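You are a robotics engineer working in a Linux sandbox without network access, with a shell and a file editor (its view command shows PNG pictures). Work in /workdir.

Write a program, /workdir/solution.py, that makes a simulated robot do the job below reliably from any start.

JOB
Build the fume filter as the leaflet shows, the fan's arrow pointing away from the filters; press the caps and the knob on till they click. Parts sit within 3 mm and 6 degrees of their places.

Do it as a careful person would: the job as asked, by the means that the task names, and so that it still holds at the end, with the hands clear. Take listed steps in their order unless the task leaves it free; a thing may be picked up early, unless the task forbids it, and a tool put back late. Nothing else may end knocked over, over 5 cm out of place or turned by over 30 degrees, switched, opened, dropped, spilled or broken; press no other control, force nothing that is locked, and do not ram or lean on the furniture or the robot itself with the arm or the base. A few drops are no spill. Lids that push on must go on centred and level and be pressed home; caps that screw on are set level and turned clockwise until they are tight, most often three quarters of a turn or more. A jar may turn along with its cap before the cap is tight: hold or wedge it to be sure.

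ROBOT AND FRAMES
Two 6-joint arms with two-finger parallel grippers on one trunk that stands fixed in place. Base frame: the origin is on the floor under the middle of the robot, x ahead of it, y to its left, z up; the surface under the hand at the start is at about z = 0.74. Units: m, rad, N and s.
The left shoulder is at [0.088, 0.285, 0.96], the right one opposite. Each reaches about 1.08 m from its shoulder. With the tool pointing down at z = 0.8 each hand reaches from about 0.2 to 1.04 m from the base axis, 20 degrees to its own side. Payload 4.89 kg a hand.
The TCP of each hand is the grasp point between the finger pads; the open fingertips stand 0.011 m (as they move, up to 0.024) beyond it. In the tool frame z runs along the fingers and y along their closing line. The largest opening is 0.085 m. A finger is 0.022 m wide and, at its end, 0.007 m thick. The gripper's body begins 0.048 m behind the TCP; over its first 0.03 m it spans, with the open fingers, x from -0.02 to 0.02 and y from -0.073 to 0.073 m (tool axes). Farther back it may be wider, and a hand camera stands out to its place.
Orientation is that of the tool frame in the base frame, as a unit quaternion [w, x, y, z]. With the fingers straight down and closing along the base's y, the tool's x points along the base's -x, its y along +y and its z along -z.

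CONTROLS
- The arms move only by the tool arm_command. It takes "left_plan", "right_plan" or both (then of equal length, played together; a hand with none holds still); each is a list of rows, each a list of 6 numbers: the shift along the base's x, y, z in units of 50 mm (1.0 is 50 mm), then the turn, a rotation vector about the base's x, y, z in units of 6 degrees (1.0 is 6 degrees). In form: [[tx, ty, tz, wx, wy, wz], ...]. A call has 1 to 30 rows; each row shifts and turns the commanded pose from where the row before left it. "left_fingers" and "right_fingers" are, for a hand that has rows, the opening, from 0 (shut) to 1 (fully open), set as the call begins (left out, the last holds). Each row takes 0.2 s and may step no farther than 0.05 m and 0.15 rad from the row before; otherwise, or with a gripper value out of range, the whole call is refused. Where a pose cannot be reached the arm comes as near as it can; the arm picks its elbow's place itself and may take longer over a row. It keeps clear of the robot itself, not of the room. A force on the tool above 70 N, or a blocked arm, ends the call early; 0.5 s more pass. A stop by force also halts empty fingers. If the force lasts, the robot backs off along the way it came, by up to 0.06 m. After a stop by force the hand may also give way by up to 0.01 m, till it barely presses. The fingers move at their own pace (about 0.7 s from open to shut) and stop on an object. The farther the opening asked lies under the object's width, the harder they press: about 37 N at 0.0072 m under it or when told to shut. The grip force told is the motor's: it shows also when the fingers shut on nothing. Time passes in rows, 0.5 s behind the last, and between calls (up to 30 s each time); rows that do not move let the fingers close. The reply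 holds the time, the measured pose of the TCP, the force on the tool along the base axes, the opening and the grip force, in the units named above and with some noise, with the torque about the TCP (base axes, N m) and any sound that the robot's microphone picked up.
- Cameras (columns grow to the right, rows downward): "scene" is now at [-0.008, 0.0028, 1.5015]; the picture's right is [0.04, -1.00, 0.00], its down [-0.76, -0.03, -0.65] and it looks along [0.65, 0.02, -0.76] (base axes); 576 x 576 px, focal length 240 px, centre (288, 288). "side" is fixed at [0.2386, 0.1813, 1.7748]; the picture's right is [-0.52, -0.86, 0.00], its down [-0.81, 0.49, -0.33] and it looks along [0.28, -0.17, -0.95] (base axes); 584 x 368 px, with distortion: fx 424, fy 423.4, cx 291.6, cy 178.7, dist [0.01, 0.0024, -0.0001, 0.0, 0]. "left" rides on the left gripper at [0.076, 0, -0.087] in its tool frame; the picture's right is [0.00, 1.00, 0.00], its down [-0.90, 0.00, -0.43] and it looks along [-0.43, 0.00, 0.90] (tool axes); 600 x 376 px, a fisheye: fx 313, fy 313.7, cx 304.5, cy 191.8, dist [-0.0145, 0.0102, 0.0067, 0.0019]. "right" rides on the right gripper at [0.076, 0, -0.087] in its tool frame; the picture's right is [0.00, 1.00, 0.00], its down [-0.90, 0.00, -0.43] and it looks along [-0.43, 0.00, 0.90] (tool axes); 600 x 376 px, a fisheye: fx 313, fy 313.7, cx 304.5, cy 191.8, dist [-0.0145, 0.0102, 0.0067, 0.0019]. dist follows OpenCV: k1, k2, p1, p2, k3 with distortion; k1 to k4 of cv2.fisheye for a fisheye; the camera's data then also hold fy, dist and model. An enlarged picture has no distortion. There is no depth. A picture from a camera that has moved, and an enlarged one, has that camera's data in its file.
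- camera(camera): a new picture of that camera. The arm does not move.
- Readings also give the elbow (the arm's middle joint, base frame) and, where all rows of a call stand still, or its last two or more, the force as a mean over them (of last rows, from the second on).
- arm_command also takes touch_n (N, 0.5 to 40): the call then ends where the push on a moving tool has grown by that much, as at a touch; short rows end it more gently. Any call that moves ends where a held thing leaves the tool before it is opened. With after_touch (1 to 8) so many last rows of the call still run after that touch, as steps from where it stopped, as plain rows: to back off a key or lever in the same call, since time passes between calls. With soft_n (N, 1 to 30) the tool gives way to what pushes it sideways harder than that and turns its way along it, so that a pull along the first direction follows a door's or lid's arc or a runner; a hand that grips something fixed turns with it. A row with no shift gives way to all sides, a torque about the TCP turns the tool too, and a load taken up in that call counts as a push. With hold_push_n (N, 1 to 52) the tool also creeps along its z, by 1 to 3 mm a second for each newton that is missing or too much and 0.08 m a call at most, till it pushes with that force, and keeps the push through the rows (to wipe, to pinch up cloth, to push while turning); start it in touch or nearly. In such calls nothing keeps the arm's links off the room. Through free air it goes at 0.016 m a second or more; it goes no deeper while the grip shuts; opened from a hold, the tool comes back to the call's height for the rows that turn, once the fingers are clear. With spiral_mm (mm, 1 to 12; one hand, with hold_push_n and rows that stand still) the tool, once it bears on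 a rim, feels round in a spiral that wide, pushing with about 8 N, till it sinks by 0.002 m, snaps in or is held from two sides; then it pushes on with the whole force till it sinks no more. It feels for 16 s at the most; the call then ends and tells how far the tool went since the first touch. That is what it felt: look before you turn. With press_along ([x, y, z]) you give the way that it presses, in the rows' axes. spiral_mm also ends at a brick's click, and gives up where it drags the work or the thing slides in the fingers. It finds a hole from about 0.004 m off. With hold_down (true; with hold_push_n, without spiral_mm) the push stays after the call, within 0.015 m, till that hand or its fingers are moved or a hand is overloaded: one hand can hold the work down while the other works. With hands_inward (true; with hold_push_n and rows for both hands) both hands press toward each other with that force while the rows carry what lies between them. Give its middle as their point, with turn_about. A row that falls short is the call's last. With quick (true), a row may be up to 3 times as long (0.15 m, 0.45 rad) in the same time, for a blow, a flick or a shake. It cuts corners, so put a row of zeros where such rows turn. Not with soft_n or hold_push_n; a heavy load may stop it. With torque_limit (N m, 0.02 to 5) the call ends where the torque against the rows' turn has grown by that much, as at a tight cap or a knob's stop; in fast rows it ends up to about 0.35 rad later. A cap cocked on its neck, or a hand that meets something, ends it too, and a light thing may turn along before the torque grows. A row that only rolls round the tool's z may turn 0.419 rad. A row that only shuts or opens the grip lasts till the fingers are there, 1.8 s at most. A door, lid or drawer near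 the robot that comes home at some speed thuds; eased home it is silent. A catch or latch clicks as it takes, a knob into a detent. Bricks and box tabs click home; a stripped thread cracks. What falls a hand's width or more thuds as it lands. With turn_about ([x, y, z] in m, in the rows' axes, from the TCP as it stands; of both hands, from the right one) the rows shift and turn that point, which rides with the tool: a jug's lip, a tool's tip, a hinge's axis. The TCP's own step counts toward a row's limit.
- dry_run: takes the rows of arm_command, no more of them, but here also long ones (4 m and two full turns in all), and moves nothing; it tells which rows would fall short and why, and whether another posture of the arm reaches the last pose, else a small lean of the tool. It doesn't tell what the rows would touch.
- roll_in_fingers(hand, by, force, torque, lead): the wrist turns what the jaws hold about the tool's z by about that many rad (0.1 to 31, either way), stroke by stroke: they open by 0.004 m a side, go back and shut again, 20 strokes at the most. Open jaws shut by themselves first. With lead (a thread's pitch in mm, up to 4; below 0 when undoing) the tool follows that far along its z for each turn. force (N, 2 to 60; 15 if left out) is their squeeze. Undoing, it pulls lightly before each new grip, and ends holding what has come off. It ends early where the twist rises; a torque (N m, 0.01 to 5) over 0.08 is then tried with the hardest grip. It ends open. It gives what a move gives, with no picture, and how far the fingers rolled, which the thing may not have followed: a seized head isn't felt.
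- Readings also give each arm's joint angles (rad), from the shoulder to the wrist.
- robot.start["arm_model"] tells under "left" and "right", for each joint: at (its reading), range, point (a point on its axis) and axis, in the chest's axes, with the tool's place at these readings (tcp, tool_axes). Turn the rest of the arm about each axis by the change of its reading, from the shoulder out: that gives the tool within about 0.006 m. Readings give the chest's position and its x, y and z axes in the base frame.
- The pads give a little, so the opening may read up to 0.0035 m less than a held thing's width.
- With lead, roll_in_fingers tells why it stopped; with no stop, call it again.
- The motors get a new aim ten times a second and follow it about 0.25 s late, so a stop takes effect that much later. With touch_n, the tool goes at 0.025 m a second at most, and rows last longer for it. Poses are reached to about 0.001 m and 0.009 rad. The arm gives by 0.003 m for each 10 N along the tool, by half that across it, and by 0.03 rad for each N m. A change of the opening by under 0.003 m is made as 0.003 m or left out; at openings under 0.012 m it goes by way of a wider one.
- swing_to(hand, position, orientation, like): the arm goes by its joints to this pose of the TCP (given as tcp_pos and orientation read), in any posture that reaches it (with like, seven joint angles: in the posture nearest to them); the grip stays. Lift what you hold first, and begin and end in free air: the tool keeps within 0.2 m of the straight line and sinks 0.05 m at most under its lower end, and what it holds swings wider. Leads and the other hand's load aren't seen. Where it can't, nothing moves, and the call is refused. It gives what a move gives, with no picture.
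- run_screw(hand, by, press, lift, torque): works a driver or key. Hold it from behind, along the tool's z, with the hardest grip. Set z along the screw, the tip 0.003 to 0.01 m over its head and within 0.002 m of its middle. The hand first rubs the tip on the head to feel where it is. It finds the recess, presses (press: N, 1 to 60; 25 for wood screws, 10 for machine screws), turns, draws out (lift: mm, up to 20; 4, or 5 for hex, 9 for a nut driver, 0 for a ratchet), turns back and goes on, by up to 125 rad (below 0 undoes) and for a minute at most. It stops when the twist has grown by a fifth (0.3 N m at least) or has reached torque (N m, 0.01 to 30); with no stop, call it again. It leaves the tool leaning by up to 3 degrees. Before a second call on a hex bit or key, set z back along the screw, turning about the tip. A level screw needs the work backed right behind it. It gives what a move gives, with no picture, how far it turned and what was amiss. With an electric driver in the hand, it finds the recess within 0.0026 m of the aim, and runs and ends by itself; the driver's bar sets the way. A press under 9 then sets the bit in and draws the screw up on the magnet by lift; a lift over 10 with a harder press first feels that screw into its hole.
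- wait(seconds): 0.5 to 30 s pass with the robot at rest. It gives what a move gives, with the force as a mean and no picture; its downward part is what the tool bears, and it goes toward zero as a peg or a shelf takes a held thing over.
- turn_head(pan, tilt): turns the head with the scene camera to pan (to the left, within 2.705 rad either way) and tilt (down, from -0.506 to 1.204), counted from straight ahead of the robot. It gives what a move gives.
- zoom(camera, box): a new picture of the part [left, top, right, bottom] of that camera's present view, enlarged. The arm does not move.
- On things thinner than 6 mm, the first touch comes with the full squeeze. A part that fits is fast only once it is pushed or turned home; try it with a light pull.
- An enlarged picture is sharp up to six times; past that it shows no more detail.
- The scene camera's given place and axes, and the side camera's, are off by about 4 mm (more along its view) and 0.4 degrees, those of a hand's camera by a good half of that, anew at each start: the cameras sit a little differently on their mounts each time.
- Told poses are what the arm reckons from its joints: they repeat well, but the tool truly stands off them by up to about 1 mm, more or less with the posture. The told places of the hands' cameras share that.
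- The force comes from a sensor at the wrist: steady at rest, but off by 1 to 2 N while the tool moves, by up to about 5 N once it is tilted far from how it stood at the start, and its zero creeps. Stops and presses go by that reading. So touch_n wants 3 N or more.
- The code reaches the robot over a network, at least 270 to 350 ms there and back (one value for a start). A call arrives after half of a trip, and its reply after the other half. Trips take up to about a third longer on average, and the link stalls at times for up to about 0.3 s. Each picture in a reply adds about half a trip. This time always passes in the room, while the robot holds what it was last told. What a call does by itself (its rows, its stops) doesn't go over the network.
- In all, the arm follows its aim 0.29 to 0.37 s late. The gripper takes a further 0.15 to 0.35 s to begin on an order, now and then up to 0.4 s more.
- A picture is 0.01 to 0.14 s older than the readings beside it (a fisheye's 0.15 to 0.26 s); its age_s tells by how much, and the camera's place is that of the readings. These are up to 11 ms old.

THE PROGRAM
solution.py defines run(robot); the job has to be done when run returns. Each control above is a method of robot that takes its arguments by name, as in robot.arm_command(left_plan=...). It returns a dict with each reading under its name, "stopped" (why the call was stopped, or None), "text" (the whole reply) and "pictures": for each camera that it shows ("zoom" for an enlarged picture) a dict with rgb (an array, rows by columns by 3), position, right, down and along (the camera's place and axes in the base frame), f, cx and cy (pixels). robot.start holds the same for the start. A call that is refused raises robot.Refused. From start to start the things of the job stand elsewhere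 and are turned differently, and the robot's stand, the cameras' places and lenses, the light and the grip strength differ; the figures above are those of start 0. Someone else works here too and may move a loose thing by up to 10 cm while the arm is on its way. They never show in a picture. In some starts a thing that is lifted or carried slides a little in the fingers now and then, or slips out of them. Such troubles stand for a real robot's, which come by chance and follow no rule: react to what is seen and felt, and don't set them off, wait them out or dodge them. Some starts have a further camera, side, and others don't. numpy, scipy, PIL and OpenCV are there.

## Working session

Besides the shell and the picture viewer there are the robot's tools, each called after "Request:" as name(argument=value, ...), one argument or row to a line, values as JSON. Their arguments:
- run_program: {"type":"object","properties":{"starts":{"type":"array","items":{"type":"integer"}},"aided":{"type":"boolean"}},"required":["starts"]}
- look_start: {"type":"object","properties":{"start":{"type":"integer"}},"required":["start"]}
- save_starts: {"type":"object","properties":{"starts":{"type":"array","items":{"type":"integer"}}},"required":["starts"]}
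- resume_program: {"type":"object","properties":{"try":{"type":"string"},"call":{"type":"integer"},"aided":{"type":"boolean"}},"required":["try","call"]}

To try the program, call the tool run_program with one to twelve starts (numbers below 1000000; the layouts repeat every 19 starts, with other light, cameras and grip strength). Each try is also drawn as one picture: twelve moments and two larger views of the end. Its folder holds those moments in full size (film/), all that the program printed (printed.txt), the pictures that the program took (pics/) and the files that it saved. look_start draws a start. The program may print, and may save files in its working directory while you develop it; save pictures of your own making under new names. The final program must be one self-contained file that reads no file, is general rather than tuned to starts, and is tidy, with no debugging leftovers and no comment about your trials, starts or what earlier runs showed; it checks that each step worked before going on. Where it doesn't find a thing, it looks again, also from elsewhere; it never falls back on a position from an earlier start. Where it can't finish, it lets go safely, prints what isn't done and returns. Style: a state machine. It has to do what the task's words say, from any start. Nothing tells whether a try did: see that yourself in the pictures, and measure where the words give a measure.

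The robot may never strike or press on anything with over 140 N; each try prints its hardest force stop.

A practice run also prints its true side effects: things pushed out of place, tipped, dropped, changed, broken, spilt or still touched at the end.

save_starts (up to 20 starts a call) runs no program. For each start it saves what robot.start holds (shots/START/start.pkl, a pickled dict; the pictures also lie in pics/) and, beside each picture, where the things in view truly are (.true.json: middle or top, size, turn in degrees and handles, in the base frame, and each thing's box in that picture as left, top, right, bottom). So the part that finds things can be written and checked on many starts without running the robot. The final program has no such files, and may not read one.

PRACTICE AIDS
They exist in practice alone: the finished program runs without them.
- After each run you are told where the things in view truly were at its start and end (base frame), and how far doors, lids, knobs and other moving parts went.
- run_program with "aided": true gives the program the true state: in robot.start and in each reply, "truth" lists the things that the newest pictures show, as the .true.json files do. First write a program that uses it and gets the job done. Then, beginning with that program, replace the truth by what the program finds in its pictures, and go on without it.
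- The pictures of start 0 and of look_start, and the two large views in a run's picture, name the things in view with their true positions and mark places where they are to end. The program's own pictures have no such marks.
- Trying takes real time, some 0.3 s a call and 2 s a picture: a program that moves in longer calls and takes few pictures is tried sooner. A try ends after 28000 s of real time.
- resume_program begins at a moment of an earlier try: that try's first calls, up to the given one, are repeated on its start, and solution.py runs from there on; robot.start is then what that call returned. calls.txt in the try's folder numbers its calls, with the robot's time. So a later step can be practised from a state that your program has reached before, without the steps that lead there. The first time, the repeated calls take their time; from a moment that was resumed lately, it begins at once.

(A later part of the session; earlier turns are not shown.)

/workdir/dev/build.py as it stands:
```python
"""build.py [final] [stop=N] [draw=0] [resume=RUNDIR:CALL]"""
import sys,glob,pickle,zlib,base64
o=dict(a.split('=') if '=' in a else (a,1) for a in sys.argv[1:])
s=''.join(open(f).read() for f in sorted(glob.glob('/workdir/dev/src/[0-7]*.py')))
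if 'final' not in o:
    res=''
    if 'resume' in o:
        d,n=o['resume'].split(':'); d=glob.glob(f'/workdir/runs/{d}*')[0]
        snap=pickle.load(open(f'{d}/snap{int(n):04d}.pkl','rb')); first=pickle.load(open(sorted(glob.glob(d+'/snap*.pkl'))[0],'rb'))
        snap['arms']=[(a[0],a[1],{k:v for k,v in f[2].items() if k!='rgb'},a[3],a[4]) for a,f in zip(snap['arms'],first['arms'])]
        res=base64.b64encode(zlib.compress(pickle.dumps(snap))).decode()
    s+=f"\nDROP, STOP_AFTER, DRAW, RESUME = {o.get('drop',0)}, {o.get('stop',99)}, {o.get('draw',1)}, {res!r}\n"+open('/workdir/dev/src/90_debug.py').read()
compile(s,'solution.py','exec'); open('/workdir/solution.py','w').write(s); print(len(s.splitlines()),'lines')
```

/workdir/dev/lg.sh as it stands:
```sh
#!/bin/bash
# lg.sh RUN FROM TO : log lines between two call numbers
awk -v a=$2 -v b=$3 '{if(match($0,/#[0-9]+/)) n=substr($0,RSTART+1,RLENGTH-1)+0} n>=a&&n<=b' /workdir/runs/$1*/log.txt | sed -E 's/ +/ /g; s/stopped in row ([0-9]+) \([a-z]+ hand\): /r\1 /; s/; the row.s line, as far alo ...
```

Request:
run_program(
  starts=[76,83,79,93],
)

```text
start 76: the program ran to its end; ended at 538 s after 213 calls; force stops 0; side effects: none; picture: runs/015_start76/film.png
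truly, at the start (base frame, m): filter base middle [0.601, 0.023, 0.794], turned -87.0 degrees; slotted post middle [0.577, -0.182, 0.79], turned -98.0 degrees; slotted post middle [0.577, -0.242, 0.79], turned -91.0 degrees; slotted post middle [0.578, -0.302, 0.79], turned -84.0 degrees; slotted post middle [0.579, -0.362, 0.79], turned -77.0 degrees; side window middle [0.636, -0.271, 0.789], turned 1.0 degrees; end grille middle [0.51, 0.232, 0.789], turned -91.0 degrees; side window middle [0.686, -0.271, 0.789], turned 1.0 degrees; end grille middle [0.646, 0.425, 0.789], turned -91.0 degrees; dust screen middle [0.51, 0.292, 0.789], turned -91.0 degrees; pleated filter middle [0.765, 0.355, 0.751], turned 23.0 degrees; carbon cassette middle [0.512, 0.431, 0.789], turned -91.0 degrees; carbon cassette middle [0.645, 0.26, 0.789], turned -91.0 degrees; filter fan middle [0.511, 0.361, 0.789], turned 89.0 degrees; filter lid middle [0.468, -0.273, 0.763], turned -89.0 degrees; rod cap middle [0.58, 0.328, 0.756], turned 14.0 degrees
truly, at the end (base frame, m): filter base middle [0.601, 0.023, 0.794], turned -87.0 degrees; slotted post middle [0.578, -0.079, 0.793], turned -87.0 degrees; slotted post middle [0.678, -0.073, 0.793], turned -87.0 degrees; slotted post middle [0.667, 0.127, 0.793], turned -87.0 degrees; slotted post middle [0.567, 0.121, 0.793], turned -87.0 degrees; side window middle [0.636, -0.271, 0.789], turned 1.0 degrees; end grille middle [0.51, 0.232, 0.789], turned -91.0 degrees; side window middle [0.686, -0.271, 0.789], turned 1.0 degrees; end grille middle [0.646, 0.425, 0.789], turned -91.0 degrees; dust screen middle [0.618, 0.095, 0.792], turned -87.0 degrees; pleated filter middle [0.62, 0.064, 0.792], turned -87.0 degrees;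 carbon cassette middle [0.512, 0.432, 0.789], turned -91.0 degrees; carbon cassette middle [0.645, 0.26, 0.789], turned -91.0 degrees; filter fan middle [0.511, 0.362, 0.789], turned 89.0 degrees; filter lid middle [0.468, -0.273, 0.763], turned -89.0 degrees; rod cap middle [0.58, 0.328, 0.756], turned 14.0 degrees
Not done: carbon cassette, carbon cassette, fan, end grille, end grille, side window, side window, lid, cap, cap, cap, cap, knob
end t=537 calls=213 pics=55 cpu=80

start 83: the program ran to its end; ended at 537 s after 211 calls; force stops 0; side effects: none; picture: runs/015_start83/film.png
truly, at the start (base frame, m): filter base middle [0.812, -0.023, 0.794], turned -88.0 degrees; slotted post middle [0.809, -0.225, 0.79], turned -104.0 degrees; slotted post middle [0.804, -0.285, 0.79], turned -97.0 degrees; slotted post middle [0.8, -0.345, 0.79], turned -90.0 degrees; slotted post middle [0.795, -0.404, 0.79], turned -83.0 degrees; side window middle [0.86, -0.319, 0.789], turned -5.0 degrees; end grille middle [0.703, 0.181, 0.789], turned -93.0 degrees; side window middle [0.91, -0.324, 0.789], turned -5.0 degrees; end grille middle [0.847, 0.369, 0.789], turned -93.0 degrees; dust screen middle [0.706, 0.24, 0.789], turned -93.0 degrees; pleated filter middle [0.97, 0.349, 0.751], turned 85.0 degrees; carbon cassette middle [0.713, 0.38, 0.789], turned -93.0 degrees; carbon cassette middle [0.839, 0.204, 0.789], turned -93.0 degrees; filter fan middle [0.709, 0.31, 0.789], turned 87.0 degrees; filter lid middle [0.692, -0.306, 0.763], turned -95.0 degrees; rod cap middle [0.712, 0.346, 0.756], turned 102.0 degrees
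truly, at the end (base frame, m): filter base middle [0.812, -0.023, 0.794], turned -88.0 degrees; slotted post middle [0.78, 0.076, 0.793], turned -88.0 degrees; slotted post middle [0.88, 0.08, 0.793], turned -88.0 degrees; slotted post middle [0.888, -0.12, 0.793], turned -88.0 degrees; slotted post middle [0.788, -0.123, 0.793], turned -88.0 degrees; side window middle [0.86, -0.319, 0.789], turned -5.0 degrees; end grille middle [0.703, 0.181, 0.789], turned -93.0 degrees; side window middle [0.91, -0.324, 0.789], turned -5.0 degrees; end grille middle [0.847, 0.369, 0.789], turned -93.0 degrees; dust screen middle [0.831, 0.049, 0.792], turned -88.0 degrees; pleated filter middle [0.832, 0.018, 0.792], turned -88.0 degrees; carbon cassette middle [0.713, 0.38, 0.789], turned -93.0 degrees; carbon cassette middle [0.839, 0.204, 0.789], turned -93.0 degrees; filter fan middle [0.709, 0.31, 0.789], turned 87.0 degrees; filter lid middle [0.692, -0.306, 0.763], turned -95.0 degrees; rod cap middle [0.712, 0.346, 0.756], turned 102.0 degrees
Not done: carbon cassette, carbon cassette, fan, end grille, end grille, side window, side window, lid, cap, cap, cap, cap, knob
end t=536 calls=211 pics=55 cpu=87

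start 79: the program ran to its end; ended at 490 s after 196 calls; force stops 0; side effects: none; picture: runs/015_start79/film.png
truly, at the start (base frame, m): filter base middle [0.806, 0.039, 0.794], turned -82.0 degrees; slotted post middle [0.786, -0.168, 0.79], turned -95.0 degrees; slotted post middle [0.79, -0.228, 0.79], turned -88.0 degrees; slotted post middle [0.794, -0.288, 0.79], turned -81.0 degrees; slotted post middle [0.798, -0.348, 0.79], turned -74.0 degrees; side window middle [0.85, -0.254, 0.789], turned 4.0 degrees; end grille middle [0.71, 0.225, 0.789], turned -90.0 degrees; side window middle [0.9, -0.251, 0.789], turned 4.0 degrees; end grille middle [0.845, 0.42, 0.789], turned -90.0 degrees; dust screen middle [0.71, 0.285, 0.789], turned -90.0 degrees; pleated filter middle [0.845, 0.34, 0.789], turned -90.0 degrees; carbon cassette middle [0.71, 0.425, 0.789], turned -90.0 degrees; carbon cassette middle [0.845, 0.255, 0.789], turned -90.0 degrees; filter fan middle [0.71, 0.355, 0.789], turned 90.0 degrees; filter lid middle [0.682, -0.265, 0.763], turned -86.0 degrees; rod cap middle [0.767, 0.316, 0.756], turned -25.0 degrees
truly, at the end (base frame, m): filter base middle [0.806, 0.039, 0.794], turned -83.0 degrees; slotted post middle [0.865, 0.148, 0.793], turned -83.0 degrees; slotted post middle [0.89, -0.05, 0.793], turned -82.0 degrees; slotted post middle [0.791, -0.063, 0.793], turned -82.0 degrees; slotted post middle [0.765, 0.135, 0.793], turned -83.0 degrees; side window middle [0.85, -0.254, 0.789], turned 4.0 degrees; end grille middle [0.71, 0.225, 0.789], turned -90.0 degrees; side window middle [0.9, -0.251, 0.789], turned 4.0 degrees; end grille middle [0.845, 0.42, 0.789], turned -90.0 degrees;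 dust screen middle [0.818, 0.113, 0.792], turned -82.0 degrees; pleated filter middle [0.823, 0.081, 0.792], turned -83.0 degrees; carbon cassette middle [0.71, 0.425, 0.789], turned -90.0 degrees; carbon cassette middle [0.845, 0.255, 0.789], turned -90.0 degrees; filter fan middle [0.71, 0.355, 0.789], turned 90.0 degrees; filter lid middle [0.682, -0.265, 0.763], turned -86.0 degrees; rod cap middle [0.767, 0.316, 0.756], turned -25.0 degrees
Not done: carbon cassette, carbon cassette, fan, end grille, end grille, side window, side window, lid, cap, cap, cap, cap, knob
end t=489 calls=196 pics=53 cpu=84

start 93: the program ran to its end; ended at 533 s after 210 calls; force stops 0; side effects: none; picture: runs/015_start93/film.png
truly, at the start (base frame, m): filter base middle [0.729, 0.047, 0.794], turned -21.0 degrees; slotted post middle [0.745, -0.161, 0.79], turned -100.0 degrees; slotted post middle [0.744, -0.221, 0.79], turned -93.0 degrees; slotted post middle [0.742, -0.281, 0.79], turned -86.0 degrees; slotted post middle [0.741, -0.341, 0.79], turned -79.0 degrees; side window middle [0.801, -0.252, 0.789], turned -1.0 degrees; end grille middle [0.66, 0.225, 0.789], turned -90.0 degrees; side window middle [0.851, -0.254, 0.789], turned -1.0 degrees; end grille middle [0.795, 0.42, 0.789], turned -90.0 degrees; dust screen middle [0.66, 0.285, 0.789], turned -90.0 degrees; pleated filter middle [0.922, 0.447, 0.751], turned -54.0 degrees; carbon cassette middle [0.66, 0.425, 0.789], turned -90.0 degrees; carbon cassette middle [0.795, 0.255, 0.789], turned -90.0 degrees; filter fan middle [0.66, 0.355, 0.789], turned 90.0 degrees; filter lid middle [0.619, -0.321, 0.763], turned -108.0 degrees; rod cap middle [0.57, 0.43, 0.756], turned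 -90.0 degrees
truly, at the end (base frame, m): filter base middle [0.729, 0.046, 0.794], turned -21.0 degrees; slotted post middle [0.848, 0.077, 0.793], turned -111.0 degrees; slotted post middle [0.662, 0.15, 0.793], turned -21.0 degrees; slotted post middle [0.812, -0.016, 0.793], turned -111.0 degrees; slotted post middle [0.626, 0.057, 0.793], turned -21.0 degrees; side window middle [0.801, -0.252, 0.789], turned -1.0 degrees; end grille middle [0.66, 0.225, 0.789], turned -90.0 degrees; side window middle [0.851, -0.254, 0.789], turned -1.0 degrees; end grille middle [0.795, 0.42, 0.789], turned -90.0 degrees; dust screen middle [0.67, 0.093, 0.792], turned -21.0 degrees; pleated filter middle [0.7, 0.081, 0.792], turned -21.0 degrees; carbon cassette middle [0.66, 0.425, 0.789], turned -90.0 degrees; carbon cassette middle [0.795, 0.255, 0.789], turned -90.0 degrees; filter fan middle [0.66, 0.355, 0.789], turned 90.0 degrees; filter lid middle [0.619, -0.321, 0.763], turned -108.0 degrees; rod cap middle [0.57, 0.43, 0.756], turned -90.0 degrees
Not done: carbon cassette, carbon cassette, fan, end grille, end grille, side window, side window, lid, cap, cap, cap, cap, knob
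end t=532 calls=210 pics=55 cpu=84
```

```bash
cd /workdir; python3 dev/sum.py 015 | cut -c1-300
```

```text
015_start76 5 built #209 531s cpu80
   5 filter #174: a.97 l10H HAND_OVER#181 h-0.1 c.97
015_start79 5 built #192 483s cpu84
015_start83 5 built #207 529s cpu87
   5 filter #172: a.73 l10H HAND_OVER#180 h0.0 c.96
015_start93 5 built #206 526s cpu84
   3 post #116: a.84 r0 h0.1 c.63 HIGH0.84
   5 filter #173: a.98 l10H HAND_OVER#180 h-0.2 c.96
```

```bash
cd /workdir && dev/lg.sh 015_start83 172 198 150 | grep -v "assembly"; python3 dev/build.py drop=0.35
```

```text
 fit#172 dust screen s=0.6 q=0.96 [ 0.06 -0.19 -0.06 0. 0.06 0.25]
 fit#172 dust screen s=1 q=0.97 [ 0.18 -0.22 -5.23 -0.04 -0.02 0.26]
choose [5 pleated filter] #172 435s cpu 75 
inspect [5 pleated filter] #172 435s cpu 80 
 #173 446s l 19r fingers=1.0 [ 958.7 346.7 905.3] F [ 0.2 -0.1 0.4] o 84.8 
 fit#174 pleated filter s=4 q=0.73 [-0.07 0.07 -0.71 -0.58 0.14 -0.01]
 merit=0.73
approach [5 pleated filter] #174 446s cpu 86 left cost 10.1 final Hand tilt 10 at [970. 350. 751. -0. 90. 0.]
 #175 455s l 8r fingers=1.0 [ 969.3 351.1 847.5] F [ 0.8 0.1 -0.1] o 84.8 
 #176 457s l 7r [ 970.7 351.5 847.8] F [ 0.1 0.1 0.4] o 84.8 
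 settled 1 [ 0.52 0.24 0.13] [ 0.02 0.26 -0.03]
 #177 463s l 24r touch_n=5 [ 970.5 351.1 756.7] F [ 0.5 0.2 0.4] o 84.8 
grip [5 pleated filter] #177 463s cpu 86 
 #178 465s l 5r fingers=0.0 [ 970.5 351.1 757.1] F [ 0.5 0.3 0.7] o 80.1 
 #179 466s l 1r [ 970.5 351.1 757.1] F [ 0.3 0.4 0.7] o 80.1 
 #180 469s l 6r [ 970.7 351.3 797. ] F [ 0.4 0.3 0. ] o 80.1 
hand_over [5 pleated filter] #180 469s cpu 86 
 #181 474s l 21r [ 669.7 22.4 943.3] F [-0.6 0.2 -0.2] o 80.1 
 #182 478s r 14r fingers=1.0 [ 644.4 -71.2 1019.3] F [ 0.5 -0.8 -1.6] o 85.3 
 fit#184 pleated filter s=4 q=0.73 [-0.75 0.34 -1.38 -0.32 0.22 -0.25]
 #185 481s r 3r fingers=0.48 [ 644.3 -55.3 1003.5] F [ 0.4 -1.1 -1.5] o 41.1 
 #186 483s r 7r [ 642.7 -55.3 1003.5] F [-0.2 -0.8 -2. ] o 41.1 
 #187 485s r 7r [ 643.6 -55.2 1003.8] F [-0.1 -0.7 -1.6] o 41.1 
 settled 2 [ 0.17 0.22 0.02] [ 0.12 -0.05 -0.02]
 #188 489s r 14r touch_n=5 [643.4 -20.5 969.4] F [ 0.2 -1.2 -1.3] o 41.1 
 #189 492s r 5r fingers=0.0 [643.4 -20.5 969.2] F [ 0.3 -0.5 1. ] o 22.1 
 #190 493s r 1r [643.4 -20.5 969.2] F [-0.2 -1.8 0.6] o 22.1 
 #191 495s l 5r fingers=1.0 [ 669.6 22.1 943.8] F [-0.8 0.1 0.1] o 85.3 
 #192 496s l 1r [ 669.6 22.1 943.8] F [-0.9 0.2 0.3] o 85.3 
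 #193 498s l 5r [ 669.7 79.6 999.2] F [-0.9 0.1 0.3] o 85.3 
 #194 503s l 17r [ 350.3 408.5 1169.4] F [ 0.7 0.2 -0.2] o 85.3 
carry [5 pleated filter] #194 503s cpu 86 
 #195 506s r 13r [ 817.2 19.5 959.5] F [ 1.3 0.6 -1.5] o 22.1 
 fit#197 pleated filter s=0.6 q=0.86 [ 0.08 -0.62 -0.29 0.06 0.15 -0.18]
 fit#197 pleated filter s=4 q=0.87 [ 0.24 -0.59 -0.7 0.01 0.06 -0.25]
 fit#197 pleated filter s=4 q=0.86 [-1.06 -0.61 -7.42 0.02 0.11 -0.24]
 fit#197 pleated filter s=4 q=0.86 [ -2.34 -0.63 -14.16 0. 0.15 -0.24]
align [5 pleated filter] #197 506s cpu 86 
 #198 510s r 7r [ 818. 17.4 864.1] F [ 0.9 0.7 -1.3] o 22.1 
1928 lines
```

Request:
run_program(
  starts=[97,99,103,104,107,108,109,110],
)

```text
start 97: the program ran to its end; ended at 755 s after 255 calls; force stops 0; side effects: none; picture: runs/016_start97/film.png
truly, at the start (base frame, m): filter base middle [0.747, -0.013, 0.794], turned -88.0 degrees; slotted post middle [0.751, -0.225, 0.79], turned -103.0 degrees; slotted post middle [0.747, -0.284, 0.79], turned -96.0 degrees; slotted post middle [0.743, -0.344, 0.79], turned -89.0 degrees; slotted post middle [0.739, -0.404, 0.79], turned -82.0 degrees; side window middle [0.803, -0.318, 0.789], turned -4.0 degrees; end grille middle [0.66, 0.175, 0.789], turned -90.0 degrees; side window middle [0.853, -0.322, 0.789], turned -4.0 degrees; end grille middle [0.795, 0.37, 0.789], turned -90.0 degrees; dust screen middle [0.66, 0.235, 0.789], turned -90.0 degrees; pleated filter middle [0.776, 0.326, 0.789], turned 111.0 degrees; carbon cassette middle [0.66, 0.375, 0.789], turned -90.0 degrees; carbon cassette middle [0.795, 0.205, 0.789], turned -90.0 degrees; filter fan middle [0.66, 0.305, 0.789], turned 90.0 degrees; filter lid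 middle [0.636, -0.307, 0.763], turned -94.0 degrees; rod cap middle [0.57, 0.38, 0.756], turned -90.0 degrees
truly, at the end (base frame, m): filter base middle [0.747, -0.013, 0.794], turned -88.0 degrees; slotted post middle [0.723, -0.113, 0.793], turned -88.0 degrees; slotted post middle [0.716, 0.087, 0.793], turned 93.0 degrees; slotted post middle [0.823, -0.11, 0.793], turned -88.0 degrees; slotted post middle [0.816, 0.09, 0.793], turned -89.0 degrees; side window middle [0.803, -0.318, 0.789], turned -4.0 degrees; end grille middle [0.66, 0.175, 0.789], turned -90.0 degrees; side window middle [0.853, -0.322, 0.789], turned -4.0 degrees; end grille middle [0.795, 0.37, 0.789], turned -90.0 degrees; dust screen middle [0.766, 0.066, 0.792], turned -88.0 degrees; pleated filter middle [0.783, 0.041, 0.797], turned 90.0 degrees; carbon cassette middle [0.66, 0.375, 0.789], turned -90.0 degrees; carbon cassette middle [0.795, 0.205, 0.789], turned -90.0 degrees; filter fan middle [0.66, 0.305, 0.789], turned 90.0 degrees; filter lid middle [0.636, -0.307, 0.763], turned -94.0 degrees; rod cap middle [0.57, 0.38, 0.756], turned -90.0 degrees
Stopped: not found.
Not done: dust screen, pleated filter, carbon cassette, carbon cassette, fan, end grille, end grille, side window, side window, lid, cap, cap, cap, cap, knob
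end t=755 calls=255 pics=72 cpu=173

start 99: the program ran to its end; ended at 692 s after 225 calls; force stops 0; side effects: none; picture: runs/016_start99/film.png
truly, at the start (base frame, m): filter base middle [0.697, 0.026, 0.794], turned -86.0 degrees; slotted post middle [0.634, -0.188, 0.79], turned -100.0 degrees; slotted post middle [0.633, -0.248, 0.79], turned -93.0 degrees; slotted post middle [0.632, -0.308, 0.79], turned -86.0 degrees; slotted post middle [0.63, -0.368, 0.79], turned -79.0 degrees; side window middle [0.69, -0.279, 0.789], turned -1.0 degrees; end grille middle [0.56, 0.225, 0.789], turned -90.0 degrees; side window middle [0.74, -0.28, 0.789], turned -1.0 degrees; end grille middle [0.695, 0.42, 0.789], turned -90.0 degrees; dust screen middle [0.56, 0.285, 0.789], turned -90.0 degrees; pleated filter middle [0.667, 0.384, 0.789], turned 86.0 degrees; carbon cassette middle [0.56, 0.425, 0.789], turned -90.0 degrees; carbon cassette middle [0.695, 0.255, 0.789], turned -90.0 degrees; filter fan middle [0.56, 0.355, 0.789], turned 90.0 degrees; filter lid middle [0.522, -0.276, 0.763], turned -91.0 degrees; rod cap middle [0.658, 0.346, 0.756], turned 94.0 degrees
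truly, at the end (base frame, m): filter base middle [0.697, 0.026, 0.794], turned -86.0 degrees; slotted post middle [0.662, 0.124, 0.793], turned -86.0 degrees; slotted post middle [0.762, 0.131, 0.793], turned -86.0 degrees; slotted post middle [0.776, -0.068, 0.793], turned -86.0 degrees; slotted post middle [0.676, -0.075, 0.793], turned -86.0 degrees; side window middle [0.69, -0.279, 0.789], turned -1.0 degrees; end grille middle [0.56, 0.226, 0.79], turned -91.0 degrees; side window middle [0.74, -0.28, 0.789], turned -1.0 degrees; end grille middle [0.696, 0.423, 0.789], turned -91.0 degrees; dust screen middle [0.594, 0.237, 0.789], turned -91.0 degrees; pleated filter middle [0.668, 0.387, 0.789], turned 85.0 degrees; carbon cassette middle [0.561, 0.429, 0.789], turned -90.0 degrees; carbon cassette middle [0.694, 0.258, 0.789], turned -91.0 degrees; filter fan middle [0.56, 0.359, 0.789], turned 90.0 degrees; filter lid middle [0.522, -0.276, 0.763], turned -91.0 degrees; rod cap middle [0.659, 0.349, 0.756], turned 94.0 degrees
Stopped: not found.
Not done: dust screen, pleated filter, carbon cassette, carbon cassette, fan, end grille, end grille, side window, side window, lid, cap, cap, cap, cap, knob
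end t=692 calls=225 pics=67 cpu=184

start 103: the program ran to its end; ended at 1856 s after 694 calls; force stops 0; side effects: none; picture: runs/016_start103/film.png
truly, at the start (base frame, m): filter base middle [0.683, 0.015, 0.794], turned -94.0 degrees; slotted post middle [0.693, -0.187, 0.79], turned -102.0 degrees; slotted post middle [0.689, -0.246, 0.79], turned -95.0 degrees; slotted post middle [0.686, -0.306, 0.79], turned -88.0 degrees; slotted post middle [0.682, -0.366, 0.79], turned -81.0 degrees; side window middle [0.745, -0.28, 0.789], turned -3.0 degrees; end grille middle [0.618, 0.237, 0.789], turned -86.0 degrees; side window middle [0.795, -0.283, 0.789], turned -3.0 degrees; end grille middle [0.74, 0.44, 0.789], turned -86.0 degrees; dust screen middle [0.614, 0.296, 0.789], turned -86.0 degrees; pleated filter middle [0.807, 0.342, 0.789], turned -41.0 degrees; carbon cassette middle [0.605, 0.436, 0.789], turned -86.0 degrees; carbon cassette middle [0.75, 0.275, 0.789], turned -86.0 degrees; filter fan middle [0.521, 0.363, 0.789], turned -37.0 degrees; filter lid middle [0.556, -0.353, 0.763], turned 73.0 degrees; rod cap middle [0.697, 0.398, 0.756], turned 147.0 degrees
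truly, at the end (base frame, m): filter base middle [0.683, 0.015, 0.794], turned -94.0 degrees; slotted post middle [0.662, 0.116, 0.793], turned -94.0 degrees; slotted post middle [0.762, 0.11, 0.793], turned -94.0 degrees; slotted post middle [0.649, -0.083, 0.793], turned -94.0 degrees; slotted post middle [0.748, -0.09, 0.793], turned -93.0 degrees; side window middle [0.755, 0.01, 0.792], turned -4.0 degrees; end grille middle [0.712, 0.113, 0.792], turned -94.0 degrees; side window middle [0.655, 0.017, 0.792], turned -3.0 degrees; end grille middle [0.699, -0.087, 0.792], turned -94.0 degrees; dust screen middle [0.709, 0.085, 0.792], turned -94.0 degrees; pleated filter middle [0.707, 0.053, 0.792], turned -94.0 degrees; carbon cassette middle [0.704, -0.014, 0.792], turned -93.0 degrees; carbon cassette middle [0.705, 0.018, 0.792], turned -94.0 degrees; filter fan middle [0.701, -0.05, 0.792], turned -94.0 degrees; filter lid middle [0.705, 0.014, 0.848], turned 86.0 degrees; rod cap middle [0.745, 0.201, 0.747], turned -126.0 degrees
Stopped: no headway with the cap.
Not done: cap, knob
end t=1856 calls=694 pics=165 cpu=222

start 104: the program ran to its end; ended at 739 s after 319 calls; force stops 0; side effects: none; picture: runs/016_start104/film.png
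truly, at the start (base frame, m): filter base middle [0.632, -0.07, 0.794], turned -90.0 degrees; slotted post middle [0.64, -0.271, 0.79], turned -103.0 degrees; slotted post middle [0.636, -0.331, 0.79], turned -96.0 degrees; slotted post middle [0.633, -0.391, 0.79], turned -89.0 degrees; slotted post middle [0.629, -0.45, 0.79], turned -82.0 degrees; side window middle [0.692, -0.364, 0.789], turned -4.0 degrees; end grille middle [0.565, 0.138, 0.789], turned -91.0 degrees; side window middle [0.742, -0.367, 0.789], turned -4.0 degrees; end grille middle [0.705, 0.329, 0.789], turned -91.0 degrees; dust screen middle [0.567, 0.198, 0.789], turned -91.0 degrees; pleated filter middle [0.703, 0.249, 0.789], turned -91.0 degrees; carbon cassette middle [0.57, 0.338, 0.789], turned -91.0 degrees; carbon cassette middle [0.701, 0.164, 0.789], turned -91.0 degrees; filter fan middle [0.569, 0.268, 0.789], turned 89.0 degrees; filter lid middle [0.525, -0.354, 0.763], turned -94.0 degrees; rod cap middle [0.48, 0.345, 0.756], turned -91.0 degrees
truly, at the end (base frame, m): filter base middle [0.632, -0.07, 0.794], turned -91.0 degrees; slotted post middle [0.64, -0.271, 0.79], turned -103.0 degrees; slotted post middle [0.651, -0.176, 0.762], turned -99.0 degrees; slotted post middle [0.578, -0.416, 0.765], turned -105.0 degrees; slotted post middle [0.58, -0.481, 0.759], turned 103.0 degrees; side window middle [0.692, -0.364, 0.789], turned -4.0 degrees; end grille middle [0.565, 0.138, 0.789], turned -91.0 degrees; side window middle [0.742, -0.367, 0.789], turned -4.0 degrees; end grille middle [0.705, 0.329, 0.789], turned -91.0 degrees; dust screen middle [0.567, 0.198, 0.789], turned -91.0 degrees; pleated filter middle [0.703, 0.249, 0.789], turned -91.0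 degrees; carbon cassette middle [0.57, 0.338, 0.789], turned -91.0 degrees; carbon cassette middle [0.701, 0.164, 0.789], turned -91.0 degrees; filter fan middle [0.569, 0.268, 0.789], turned 89.0 degrees; filter lid middle [0.525, -0.354, 0.763], turned -94.0 degrees; rod cap middle [0.48, 0.345, 0.756], turned -91.0 degrees
Stopped: no headway with the post.
Not done: post, post, post, post, dust screen, pleated filter, carbon cassette, carbon cassette, fan, end grille, end grille, side window, side window, lid, cap, cap, cap, cap, knob
end t=739 calls=319 pics=107 cpu=76

start 107: the program ran to its end; ended at 2055 s after 787 calls; force stops 0; side effects: none; picture: runs/016_start107/film.png
truly, at the start (base frame, m): filter base middle [0.627, 0.047, 0.794], turned -90.0 degrees; slotted post middle [0.627, -0.165, 0.79], turned -99.0 degrees; slotted post middle [0.627, -0.225, 0.79], turned -92.0 degrees; slotted post middle [0.627, -0.285, 0.79], turned -85.0 degrees; slotted post middle [0.627, -0.345, 0.79], turned -78.0 degrees; side window middle [0.685, -0.255, 0.789], turned 0.0 degrees; end grille middle [0.56, 0.225, 0.789], turned -90.0 degrees; side window middle [0.735, -0.255, 0.789], turned 0.0 degrees; end grille middle [0.695, 0.42, 0.789], turned -90.0 degrees; dust screen middle [0.56, 0.285, 0.789], turned -90.0 degrees; pleated filter middle [0.455, 0.358, 0.789], turned -2.0 degrees; carbon cassette middle [0.56, 0.425, 0.789], turned -90.0 degrees; carbon cassette middle [0.695, 0.255, 0.789], turned -90.0 degrees; filter fan middle [0.56, 0.355, 0.789], turned 90.0 degrees; filter lid middle [0.508, -0.371, 0.763], turned 105.0 degrees; rod cap middle [0.466, 0.458, 0.756], turned 141.0 degrees
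truly, at the end (base frame, m): filter base middle [0.628, 0.047, 0.794], turned -90.0 degrees; slotted post middle [0.6, 0.147, 0.793], turned 179.0 degrees; slotted post middle [0.7, 0.147, 0.793], turned -91.0 degrees; slotted post middle [0.7, -0.053, 0.793], turned -90.0 degrees; slotted post middle [0.6, -0.053, 0.793], turned -91.0 degrees; side window middle [0.7, 0.048, 0.792], turned 0.0 degrees; end grille middle [0.649, -0.053, 0.792], turned -91.0 degrees; side window middle [0.6, 0.048, 0.792], turned 0.0 degrees; end grille middle [0.649, 0.147, 0.792], turned -90.0 degrees; dust screen middle [0.649, 0.118, 0.792], turned -90.0 degrees; pleated filter middle [0.65, 0.086, 0.792], turned -90.0 degrees; carbon cassette middle [0.649, 0.051, 0.792], turned -90.0 degrees; carbon cassette middle [0.65, 0.02, 0.792], turned -90.0 degrees; filter fan middle [0.649, -0.017, 0.792], turned -90.0 degrees; filter lid middle [0.65, 0.048, 0.848], turned -90.0 degrees; rod cap middle [0.599, -0.053, 0.847], turned 67.0 degrees
Stopped: not found.
Not done: knob
end t=2055 calls=787 pics=199 cpu=295

start 108: the program ran to its end; ended at 1345 s after 506 calls; force stops 0; side effects: none; picture: runs/016_start108/film.png
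truly, at the start (base frame, m): filter base middle [0.675, -0.043, 0.794], turned -93.0 degrees; slotted post middle [0.634, -0.235, 0.79], turned -99.0 degrees; slotted post middle [0.634, -0.295, 0.79], turned -92.0 degrees; slotted post middle [0.635, -0.355, 0.79], turned -85.0 degrees; slotted post middle [0.635, -0.415, 0.79], turned -78.0 degrees; side window middle [0.693, -0.324, 0.789], turned 0.0 degrees; end grille middle [0.56, 0.175, 0.789], turned -90.0 degrees; side window middle [0.743, -0.324, 0.789], turned 0.0 degrees; end grille middle [0.695, 0.37, 0.789], turned -90.0 degrees; dust screen middle [0.56, 0.235, 0.789], turned -90.0 degrees; pleated filter middle [0.764, 0.326, 0.789], turned 88.0 degrees; carbon cassette middle [0.56, 0.375, 0.789], turned -90.0 degrees; carbon cassette middle [0.695, 0.205, 0.789], turned -90.0 degrees; filter fan middle [0.56, 0.305, 0.789], turned 90.0 degrees; filter lid middle [0.49, -0.342, 0.763], turned 103.0 degrees; rod cap middle [0.557, 0.263, 0.756], turned -166.0 degrees
truly, at the end (base frame, m): filter base middle [0.675, -0.044, 0.794], turned -94.0 degrees; slotted post middle [0.653, 0.058, 0.793], turned -92.0 degrees; slotted post middle [0.753, 0.051, 0.793], turned -93.0 degrees; slotted post middle [0.741, -0.148, 0.793], turned -94.0 degrees; slotted post middle [0.641, -0.142, 0.793], turned -93.0 degrees; side window middle [0.659, -0.043, 0.836], turned 176.0 degrees; end grille middle [0.691, -0.144, 0.792], turned -93.0 degrees; side window middle [0.747, -0.048, 0.792], turned 176.0 degrees; end grille middle [0.702, 0.055, 0.792], turned -94.0 degrees; dust screen middle [0.701, 0.026, 0.792], turned -93.0 degrees; pleated filter middle [0.7, -0.006, 0.792], turned 87.0 degrees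; carbon cassette middle [0.697, -0.041, 0.792], turned -93.0 degrees; carbon cassette middle [0.695, -0.073, 0.792], turned 86.0 degrees; filter fan middle [0.693, -0.109, 0.792], turned -93.0 degrees; filter lid middle [0.49, -0.342, 0.763], turned 103.0 degrees; rod cap middle [0.557, 0.264, 0.756], turned -166.0 degrees
Stopped: not found.
Not done: side window, lid, cap, cap, cap, cap, knob
end t=1345 calls=506 pics=137 cpu=238

start 109: the program ran to its end; ended at 744 s after 241 calls; force stops 0; side effects: none; picture: runs/016_start109/film.png
truly, at the start (base frame, m): filter base middle [0.771, -0.072, 0.794], turned 97.0 degrees; slotted post middle [0.749, -0.287, 0.79], turned -104.0 degrees; slotted post middle [0.744, -0.347, 0.79], turned -97.0 degrees; slotted post middle [0.739, -0.407, 0.79], turned -90.0 degrees; slotted post middle [0.734, -0.467, 0.79], turned -83.0 degrees; side window middle [0.799, -0.382, 0.789], turned -5.0 degrees; end grille middle [0.66, 0.125, 0.789], turned -90.0 degrees; side window middle [0.849, -0.386, 0.789], turned -5.0 degrees; end grille middle [0.795, 0.32, 0.789], turned -90.0 degrees; dust screen middle [0.66, 0.185, 0.789], turned -90.0 degrees; pleated filter middle [0.795, 0.24, 0.789], turned -90.0 degrees; carbon cassette middle [0.66, 0.325, 0.789], turned -90.0 degrees; carbon cassette middle [0.795, 0.155, 0.789], turned -90.0 degrees; filter fan middle [0.66, 0.255, 0.789], turned 90.0 degrees; filter lid middle [0.631, -0.368, 0.763], turned -95.0 degrees; rod cap middle [0.727, 0.257, 0.756], turned -27.0 degrees
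truly, at the end (base frame, m): filter base middle [0.77, -0.088, 0.794], turned 104.0 degrees; slotted post middle [0.725, -0.203, 0.793], turned -75.0 degrees; slotted post middle [0.822, -0.178, 0.793], turned -76.0 degrees; slotted post middle [0.773, 0.016, 0.793], turned -76.0 degrees; slotted post middle [0.676, -0.009, 0.793], turned -80.0 degrees; side window middle [0.799, -0.382, 0.789], turned -5.0 degrees; end grille middle [0.66, 0.126, 0.789], turned -90.0 degrees; side window middle [0.849, -0.386, 0.789], turned -5.0 degrees; end grille middle [0.795, 0.321, 0.789], turned -90.0 degrees; dust screen middle [0.766, -0.163, 0.792], turned -76.0 degrees; pleated filter middle [0.786, 0.085, 0.759], turned 90.0 degrees; carbon cassette middle [0.66, 0.326, 0.789], turned -90.0 degrees; carbon cassette middle [0.795, 0.156, 0.789], turned -90.0 degrees; filter fan middle [0.66, 0.256, 0.789], turned 90.0 degrees; filter lid middle [0.631, -0.368, 0.763], turned -95.0 degrees; rod cap middle [0.727, 0.258, 0.756], turned -27.0 degrees
Stopped: not found.
Not done: pleated filter, carbon cassette, carbon cassette, fan, end grille, end grille, side window, side window, lid, cap, cap, cap, cap, knob
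end t=744 calls=241 pics=70 cpu=178

start 110: the program ran to its end; ended at 1533 s after 592 calls; force stops 0; side effects: none; picture: runs/016_start110/film.png
truly, at the start (base frame, m): filter base middle [0.698, 0.094, 0.794], turned -97.0 degrees; slotted post middle [0.649, -0.13, 0.79], turned -101.0 degrees; slotted post middle [0.646, -0.19, 0.79], turned -94.0 degrees; slotted post middle [0.644, -0.25, 0.79], turned -87.0 degrees; slotted post middle [0.641, -0.31, 0.79], turned -80.0 degrees; side window middle [0.703, -0.223, 0.789], turned -2.0 degrees; end grille middle [0.56, 0.275, 0.789], turned -90.0 degrees; side window middle [0.753, -0.225, 0.789], turned -2.0 degrees; end grille middle [0.695, 0.47, 0.789], turned -90.0 degrees; dust screen middle [0.56, 0.335, 0.789], turned -90.0 degrees; pleated filter middle [0.695, 0.39, 0.789], turned -90.0 degrees; carbon cassette middle [0.56, 0.475, 0.789], turned -90.0 degrees; carbon cassette middle [0.695, 0.305, 0.789], turned -90.0 degrees; filter fan middle [0.56, 0.405, 0.789], turned 90.0 degrees; filter lid middle [0.516, -0.303, 0.763], turned -104.0 degrees; rod cap middle [0.64, 0.504, 0.756], turned 169.0 degrees
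truly, at the end (base frame, m): filter base middle [0.698, 0.095, 0.794], turned -97.0 degrees; slotted post middle [0.782, 0.186, 0.793], turned -97.0 degrees; slotted post middle [0.659, -0.001, 0.793], turned -97.0 degrees; slotted post middle [0.758, -0.013, 0.793], turned -97.0 degrees; slotted post middle [0.682, 0.197, 0.793], turned -8.0 degrees; side window middle [0.77, 0.086, 0.792], turned -7.0 degrees; end grille middle [0.731, 0.191, 0.792], turned -97.0 degrees; side window middle [0.67, 0.098, 0.792], turned -7.0 degrees; end grille middle [0.708, -0.007, 0.792], turned -97.0 degrees; dust screen middle [0.729, 0.163, 0.792], turned -97.0 degrees; pleated filter middle [0.725, 0.132, 0.792], turned -97.0 degrees; carbon cassette middle [0.716, 0.065, 0.792], turned -97.0 degrees; carbon cassette middle [0.721, 0.097, 0.792], turned -97.0 degrees; filter fan middle [0.712, 0.029, 0.792], turned -97.0 degrees; filter lid middle [0.72, 0.093, 0.848], turned -97.0 degrees; rod cap middle [0.758, -0.014, 0.861], turned 133.0 degrees
Stopped: not found.
Not done: cap, cap, knob
end t=1533 calls=592 pics=157 cpu=204
```

```bash
cd /workdir; python3 dev/sum.py 016 | cut -c1-330
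```

```text
016_start103 17 built #693 1849s cpu222
   0 post #0: a.80 r10 RECOVER#52height 116.4 at [ 781. 109. 909. 131. 123. 0.] SEARCH#53 a.81 r10 h0.1 c.73
   1 post #87: a.85 r0 thud RECOVER#95height 123.0 at [ 751. -148. 916. -0. 0. 89.] SEARCH#96 a.85 r0 h0.6 c.73
   3 post #157: a.72 l10H HAND_OVER#165 RECOVER#168height 113.8 at [706. 90. 906. -81. 71. -83.] SEARCH#169 a.72 l3H HAND_OVER#183 slid(0.65>0.79 x1 z3 r2) h-1.2 c.77
   5 filter #240: a.92 l0 RECOVER#257height 23.6 at [710. 52. 816. 0. -0. 86.] c.97
   12 window #416: a.85 r0 RECOVER#427height 123.3 at [615. 20. 916. 0. -0. 177.] SEARCH#428 a.94 l2 h20.4 c.85
   14 cap #488: a.90 l0 RECOVER#499height 36.1 at [761. 111. 883. 0. 0. -19.] c.28 SEARCH#504 a.92 l0 snap h-1.9
   16 cap #553: a.91 l0 SEARCH#562 a.94 l0 snap h-0.7
   17 cap #597: a.81 l45> a.73 l45> a.80 l45> a.82 l45> a.81 l45> a.81 l45> a.80 l45> a.80 l45> a.81 l45> a.82 l45> a.78 l45> a.79 l45> a.80 l45> a.80 l45> a.82 l45> a.80 l45>
016_start104 0 built #311 719s cpu76
   0 post #0: a.85 r0 RECOVER#56height 116.3 at [ 704. -169. 909. -0. 0. 90.] c.22 SEARCH#61 a.83 r0 MISS 111.3 slid(0.73>0.80 x-4 z3 r-2) MISS 111.4 slid(0.72>0.80 x4 z-3 r2) slid(0.73>0.81 x-4 z3 r-2) MISS 110.7 slid(0.72>0.80 x4 z-3 r2) slid(0.72>0.80 x-4 z3 r-2) MISS 110.9 slid(0.73>0.80 x3 z-2 r2) slid(0.72>0.80 x-4 z3 r-2)
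016_start107 18 built #786 2040s cpu295
   1 post #63: a.84 r0 RECOVER#78height 107.9 at [698. 148. 901. 0. -0. 90.] c.44 HIGH0.57 PRESS#83 c.37 HIGH0.57 PRESS#91 c.43 SEARCH#99 a.81 l0 h-0.0 c.83
   3 post #163: a.82 r0 RECOVER#173height 123.6 at [ 618. 147. 916. 0. 0. 90.] SEARCH#174 a.61 r2H HAND_OVER#189 slid(0.72>0.79 x-3 z2 r-1) h-1.0 c.84
   4 screen #219: a.95 l0 slid(0.65>0.96 x-1 z6 r-1) h-0.1 c.95
   5 filter #244: a.92 l0 slid(0.68>0.94 x-2 z3 r0) h-0.3 c.97
   6 cassette #269: a.94 l0 thud RECOVER#278height 123.4 at [680. 130. 915. 0. -0. 90.] SEARCH#279 a.96 l0 slid(0.59>0.97 x0 z4 r-0) h-0.2 c.97
   7 cassette #309: a.96 l1H HAND_OVER#318 h0.0 c.94
   8 fan #347: a.95 l0 RECOVER#358height 123.8 at [573. 295. 915. -0. 0. 61.] SEARCH#359 a.92 l0> a.73 l45> a.62 r45> slid(0.77>0.97 x3 z-0 r3) a.92 r0 h-0.2 c.94
   14 cap #574: a.81 l0 RECOVER#584height -51.5 at [653. 208. 795. 0. -0. -91.] SEARCH#585 a.81 l0 snap h-1.8
   15 cap #612: a.93 l0 RECOVER#622height 34.4 at [657. 202. 882. -0. 0. -28.] SEARCH#623 a.86 l0 SEARCH#638 a.96 l0 snap h-2.0
   18 knob #714: a.82 l10 RECOVER#732height 30.2 at [559. -27. 801. -0. -0. -0.] c.12 SEARCH#737 a.00 SEARCH#746 a.03 SEARCH#755 a.41 SEARCH#764 a.00 SEARCH#772 a.07 SEARCH#780
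016_start108 12 built #505 1331s cpu238
   1 post #63: a.78 r0 RECOVER#80height 107.6 at [ 741. -149. 900. 0. 0. 87.] c.75
   2 post #85: a.81 r0 RECOVER#102height 108.1 at [653. 56. 901. 0. -0. 87.] c.82
   3 post #107: a.82 r0 RECOVER#120height 116.3 at [ 662. -145. 909. -0. 0. 87.] SEARCH#121 a.78 r0 h-1.1 c.82
   4 screen #159: a.91 l0 slid(0.79>0.95 x-0 z3 r0) h-0.2 c.97
   5 filter #183: a.93 l0 slid(0.60>0.90 x0 z6 r0) slid(0.42>0.87 x-0 z12 r0) h0.2 c.97
   6 cassette #211: a.95 l0 thud RECOVER#219height 123.4 at [ 709. 40. 915. 0. 0. 87.] SEARCH#220 a.96 l0 h0.0 c.97
   7 cassette #250: a.96 l12H HAND_OVER#257 RECOVER#260height 102.2 at [664. 126. 894. 86. 70. -75.] SEARCH#261 a.94 l8H HAND_OVER#274 slid(0.81>0.96 x-2 z2 r-4) h-0.2 c.96
   9 grille #330: a.91 l0 RECOVER#341height 123.4 at [700. 291. 916. -0. 0. 89.] SEARCH#342 a.91 l0 slid(0.76>0.89 x-0 z5 r-1) h0.4 c.99
   11 window #405: a.81 r0 RECOVER#416height 122.0 at [706. -45. 914. -0. -0. 176.] SEARCH#417 a.73 r0 h21.1 c.75
   12 window #452: a.48 SEARCH#455 SEARCH#461 SEARCH#467 a.57 l0H a.49 SEARCH#484 SEARCH#492 SEARCH#498
016_start109 5 built #240 724s cpu178
   4 screen #144: a.96 l10 RECOVER#157height 122.8 at [719. 22. 914. -0. 0. 93.] SEARCH#158 a.96 r42 h-0.6 c.97
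   5 filter #190: a.91 l10 RECOVER#201height 123.5 at [ 786. 38. 915. 0. 0. 98.] SEARCH#202 SEARCH#208 SEARCH#214 SEARCH#220 SEARCH#227 SEARCH#234
016_start110 16 built #591 1519s cpu204
   2 post #92: a.84 r10 RECOVER#102height 123.7 at [666. -4. 916. 1. 3. 142.] SEARCH#103 a.85 l0 slid(0.69>0.78 x-2 z2 r1) h-2.0 c.83
   9 grille #299: a.89 l0 RECOVER#308height 37.7 at [562. 277. 830. 0. -0. 90.] SEARCH#309 a.91 l0 h-0.0 c.99
   15 cap #475: a.92 l0 a.98 l20 RECOVER#493height 38.9 at [760. -12. 886. 0. -0. -22.] c.23 HIGH0.37 SEARCH#498 a.43 SEARCH#507 a.86 l0 snap h12.0
   16 cap #534: a.00 SEARCH#536 SEARCH#542 a.99 l0 RECOVER#558height 35.2 at [684. 199. 882. 0. -0. -7.] c.12 SEARCH#563 a.44 SEARCH#571 SEARCH#577 SEARCH#584
016_start97 4 built #254 743s cpu173
   0 post #0: a.84 r0 RECOVER#48height 123.3 at [ 842. -109. 916. -125. -129. -1.] SEARCH#49 a.85 r0 h0.4 c.76
   3 post #137: a.87 r0H HAND_OVER#145 slid(0.78>0.85 x-0 z21 r0) h0.4 c.81
   4 screen #222: SEARCH#222 SEARCH#228 SEARCH#234 SEARCH#240 SEARCH#247
   5 filter #205: a.84 l0 RECOVER#215height 123.3 at [ 789. 29. 915. 0. 0. 92.] SEARCH#216
016_start99 4 built #224 662s cpu184
   3 post #119: a.84 r0 RECOVER#132height 116.6 at [ 683. 125. 909. 0. 0. 94.] SEARCH#133 a.85 l10 h-2.1 c.85
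   4 screen #166: a.96 l0 RECOVER#176height 123.2 at [ 648. 191. 915. 0. 0. 92.] SEARCH#177 SEARCH#183 SEARCH#189 SEARCH#196 SEARCH#203 a.81 l15H SEARCH#218
```

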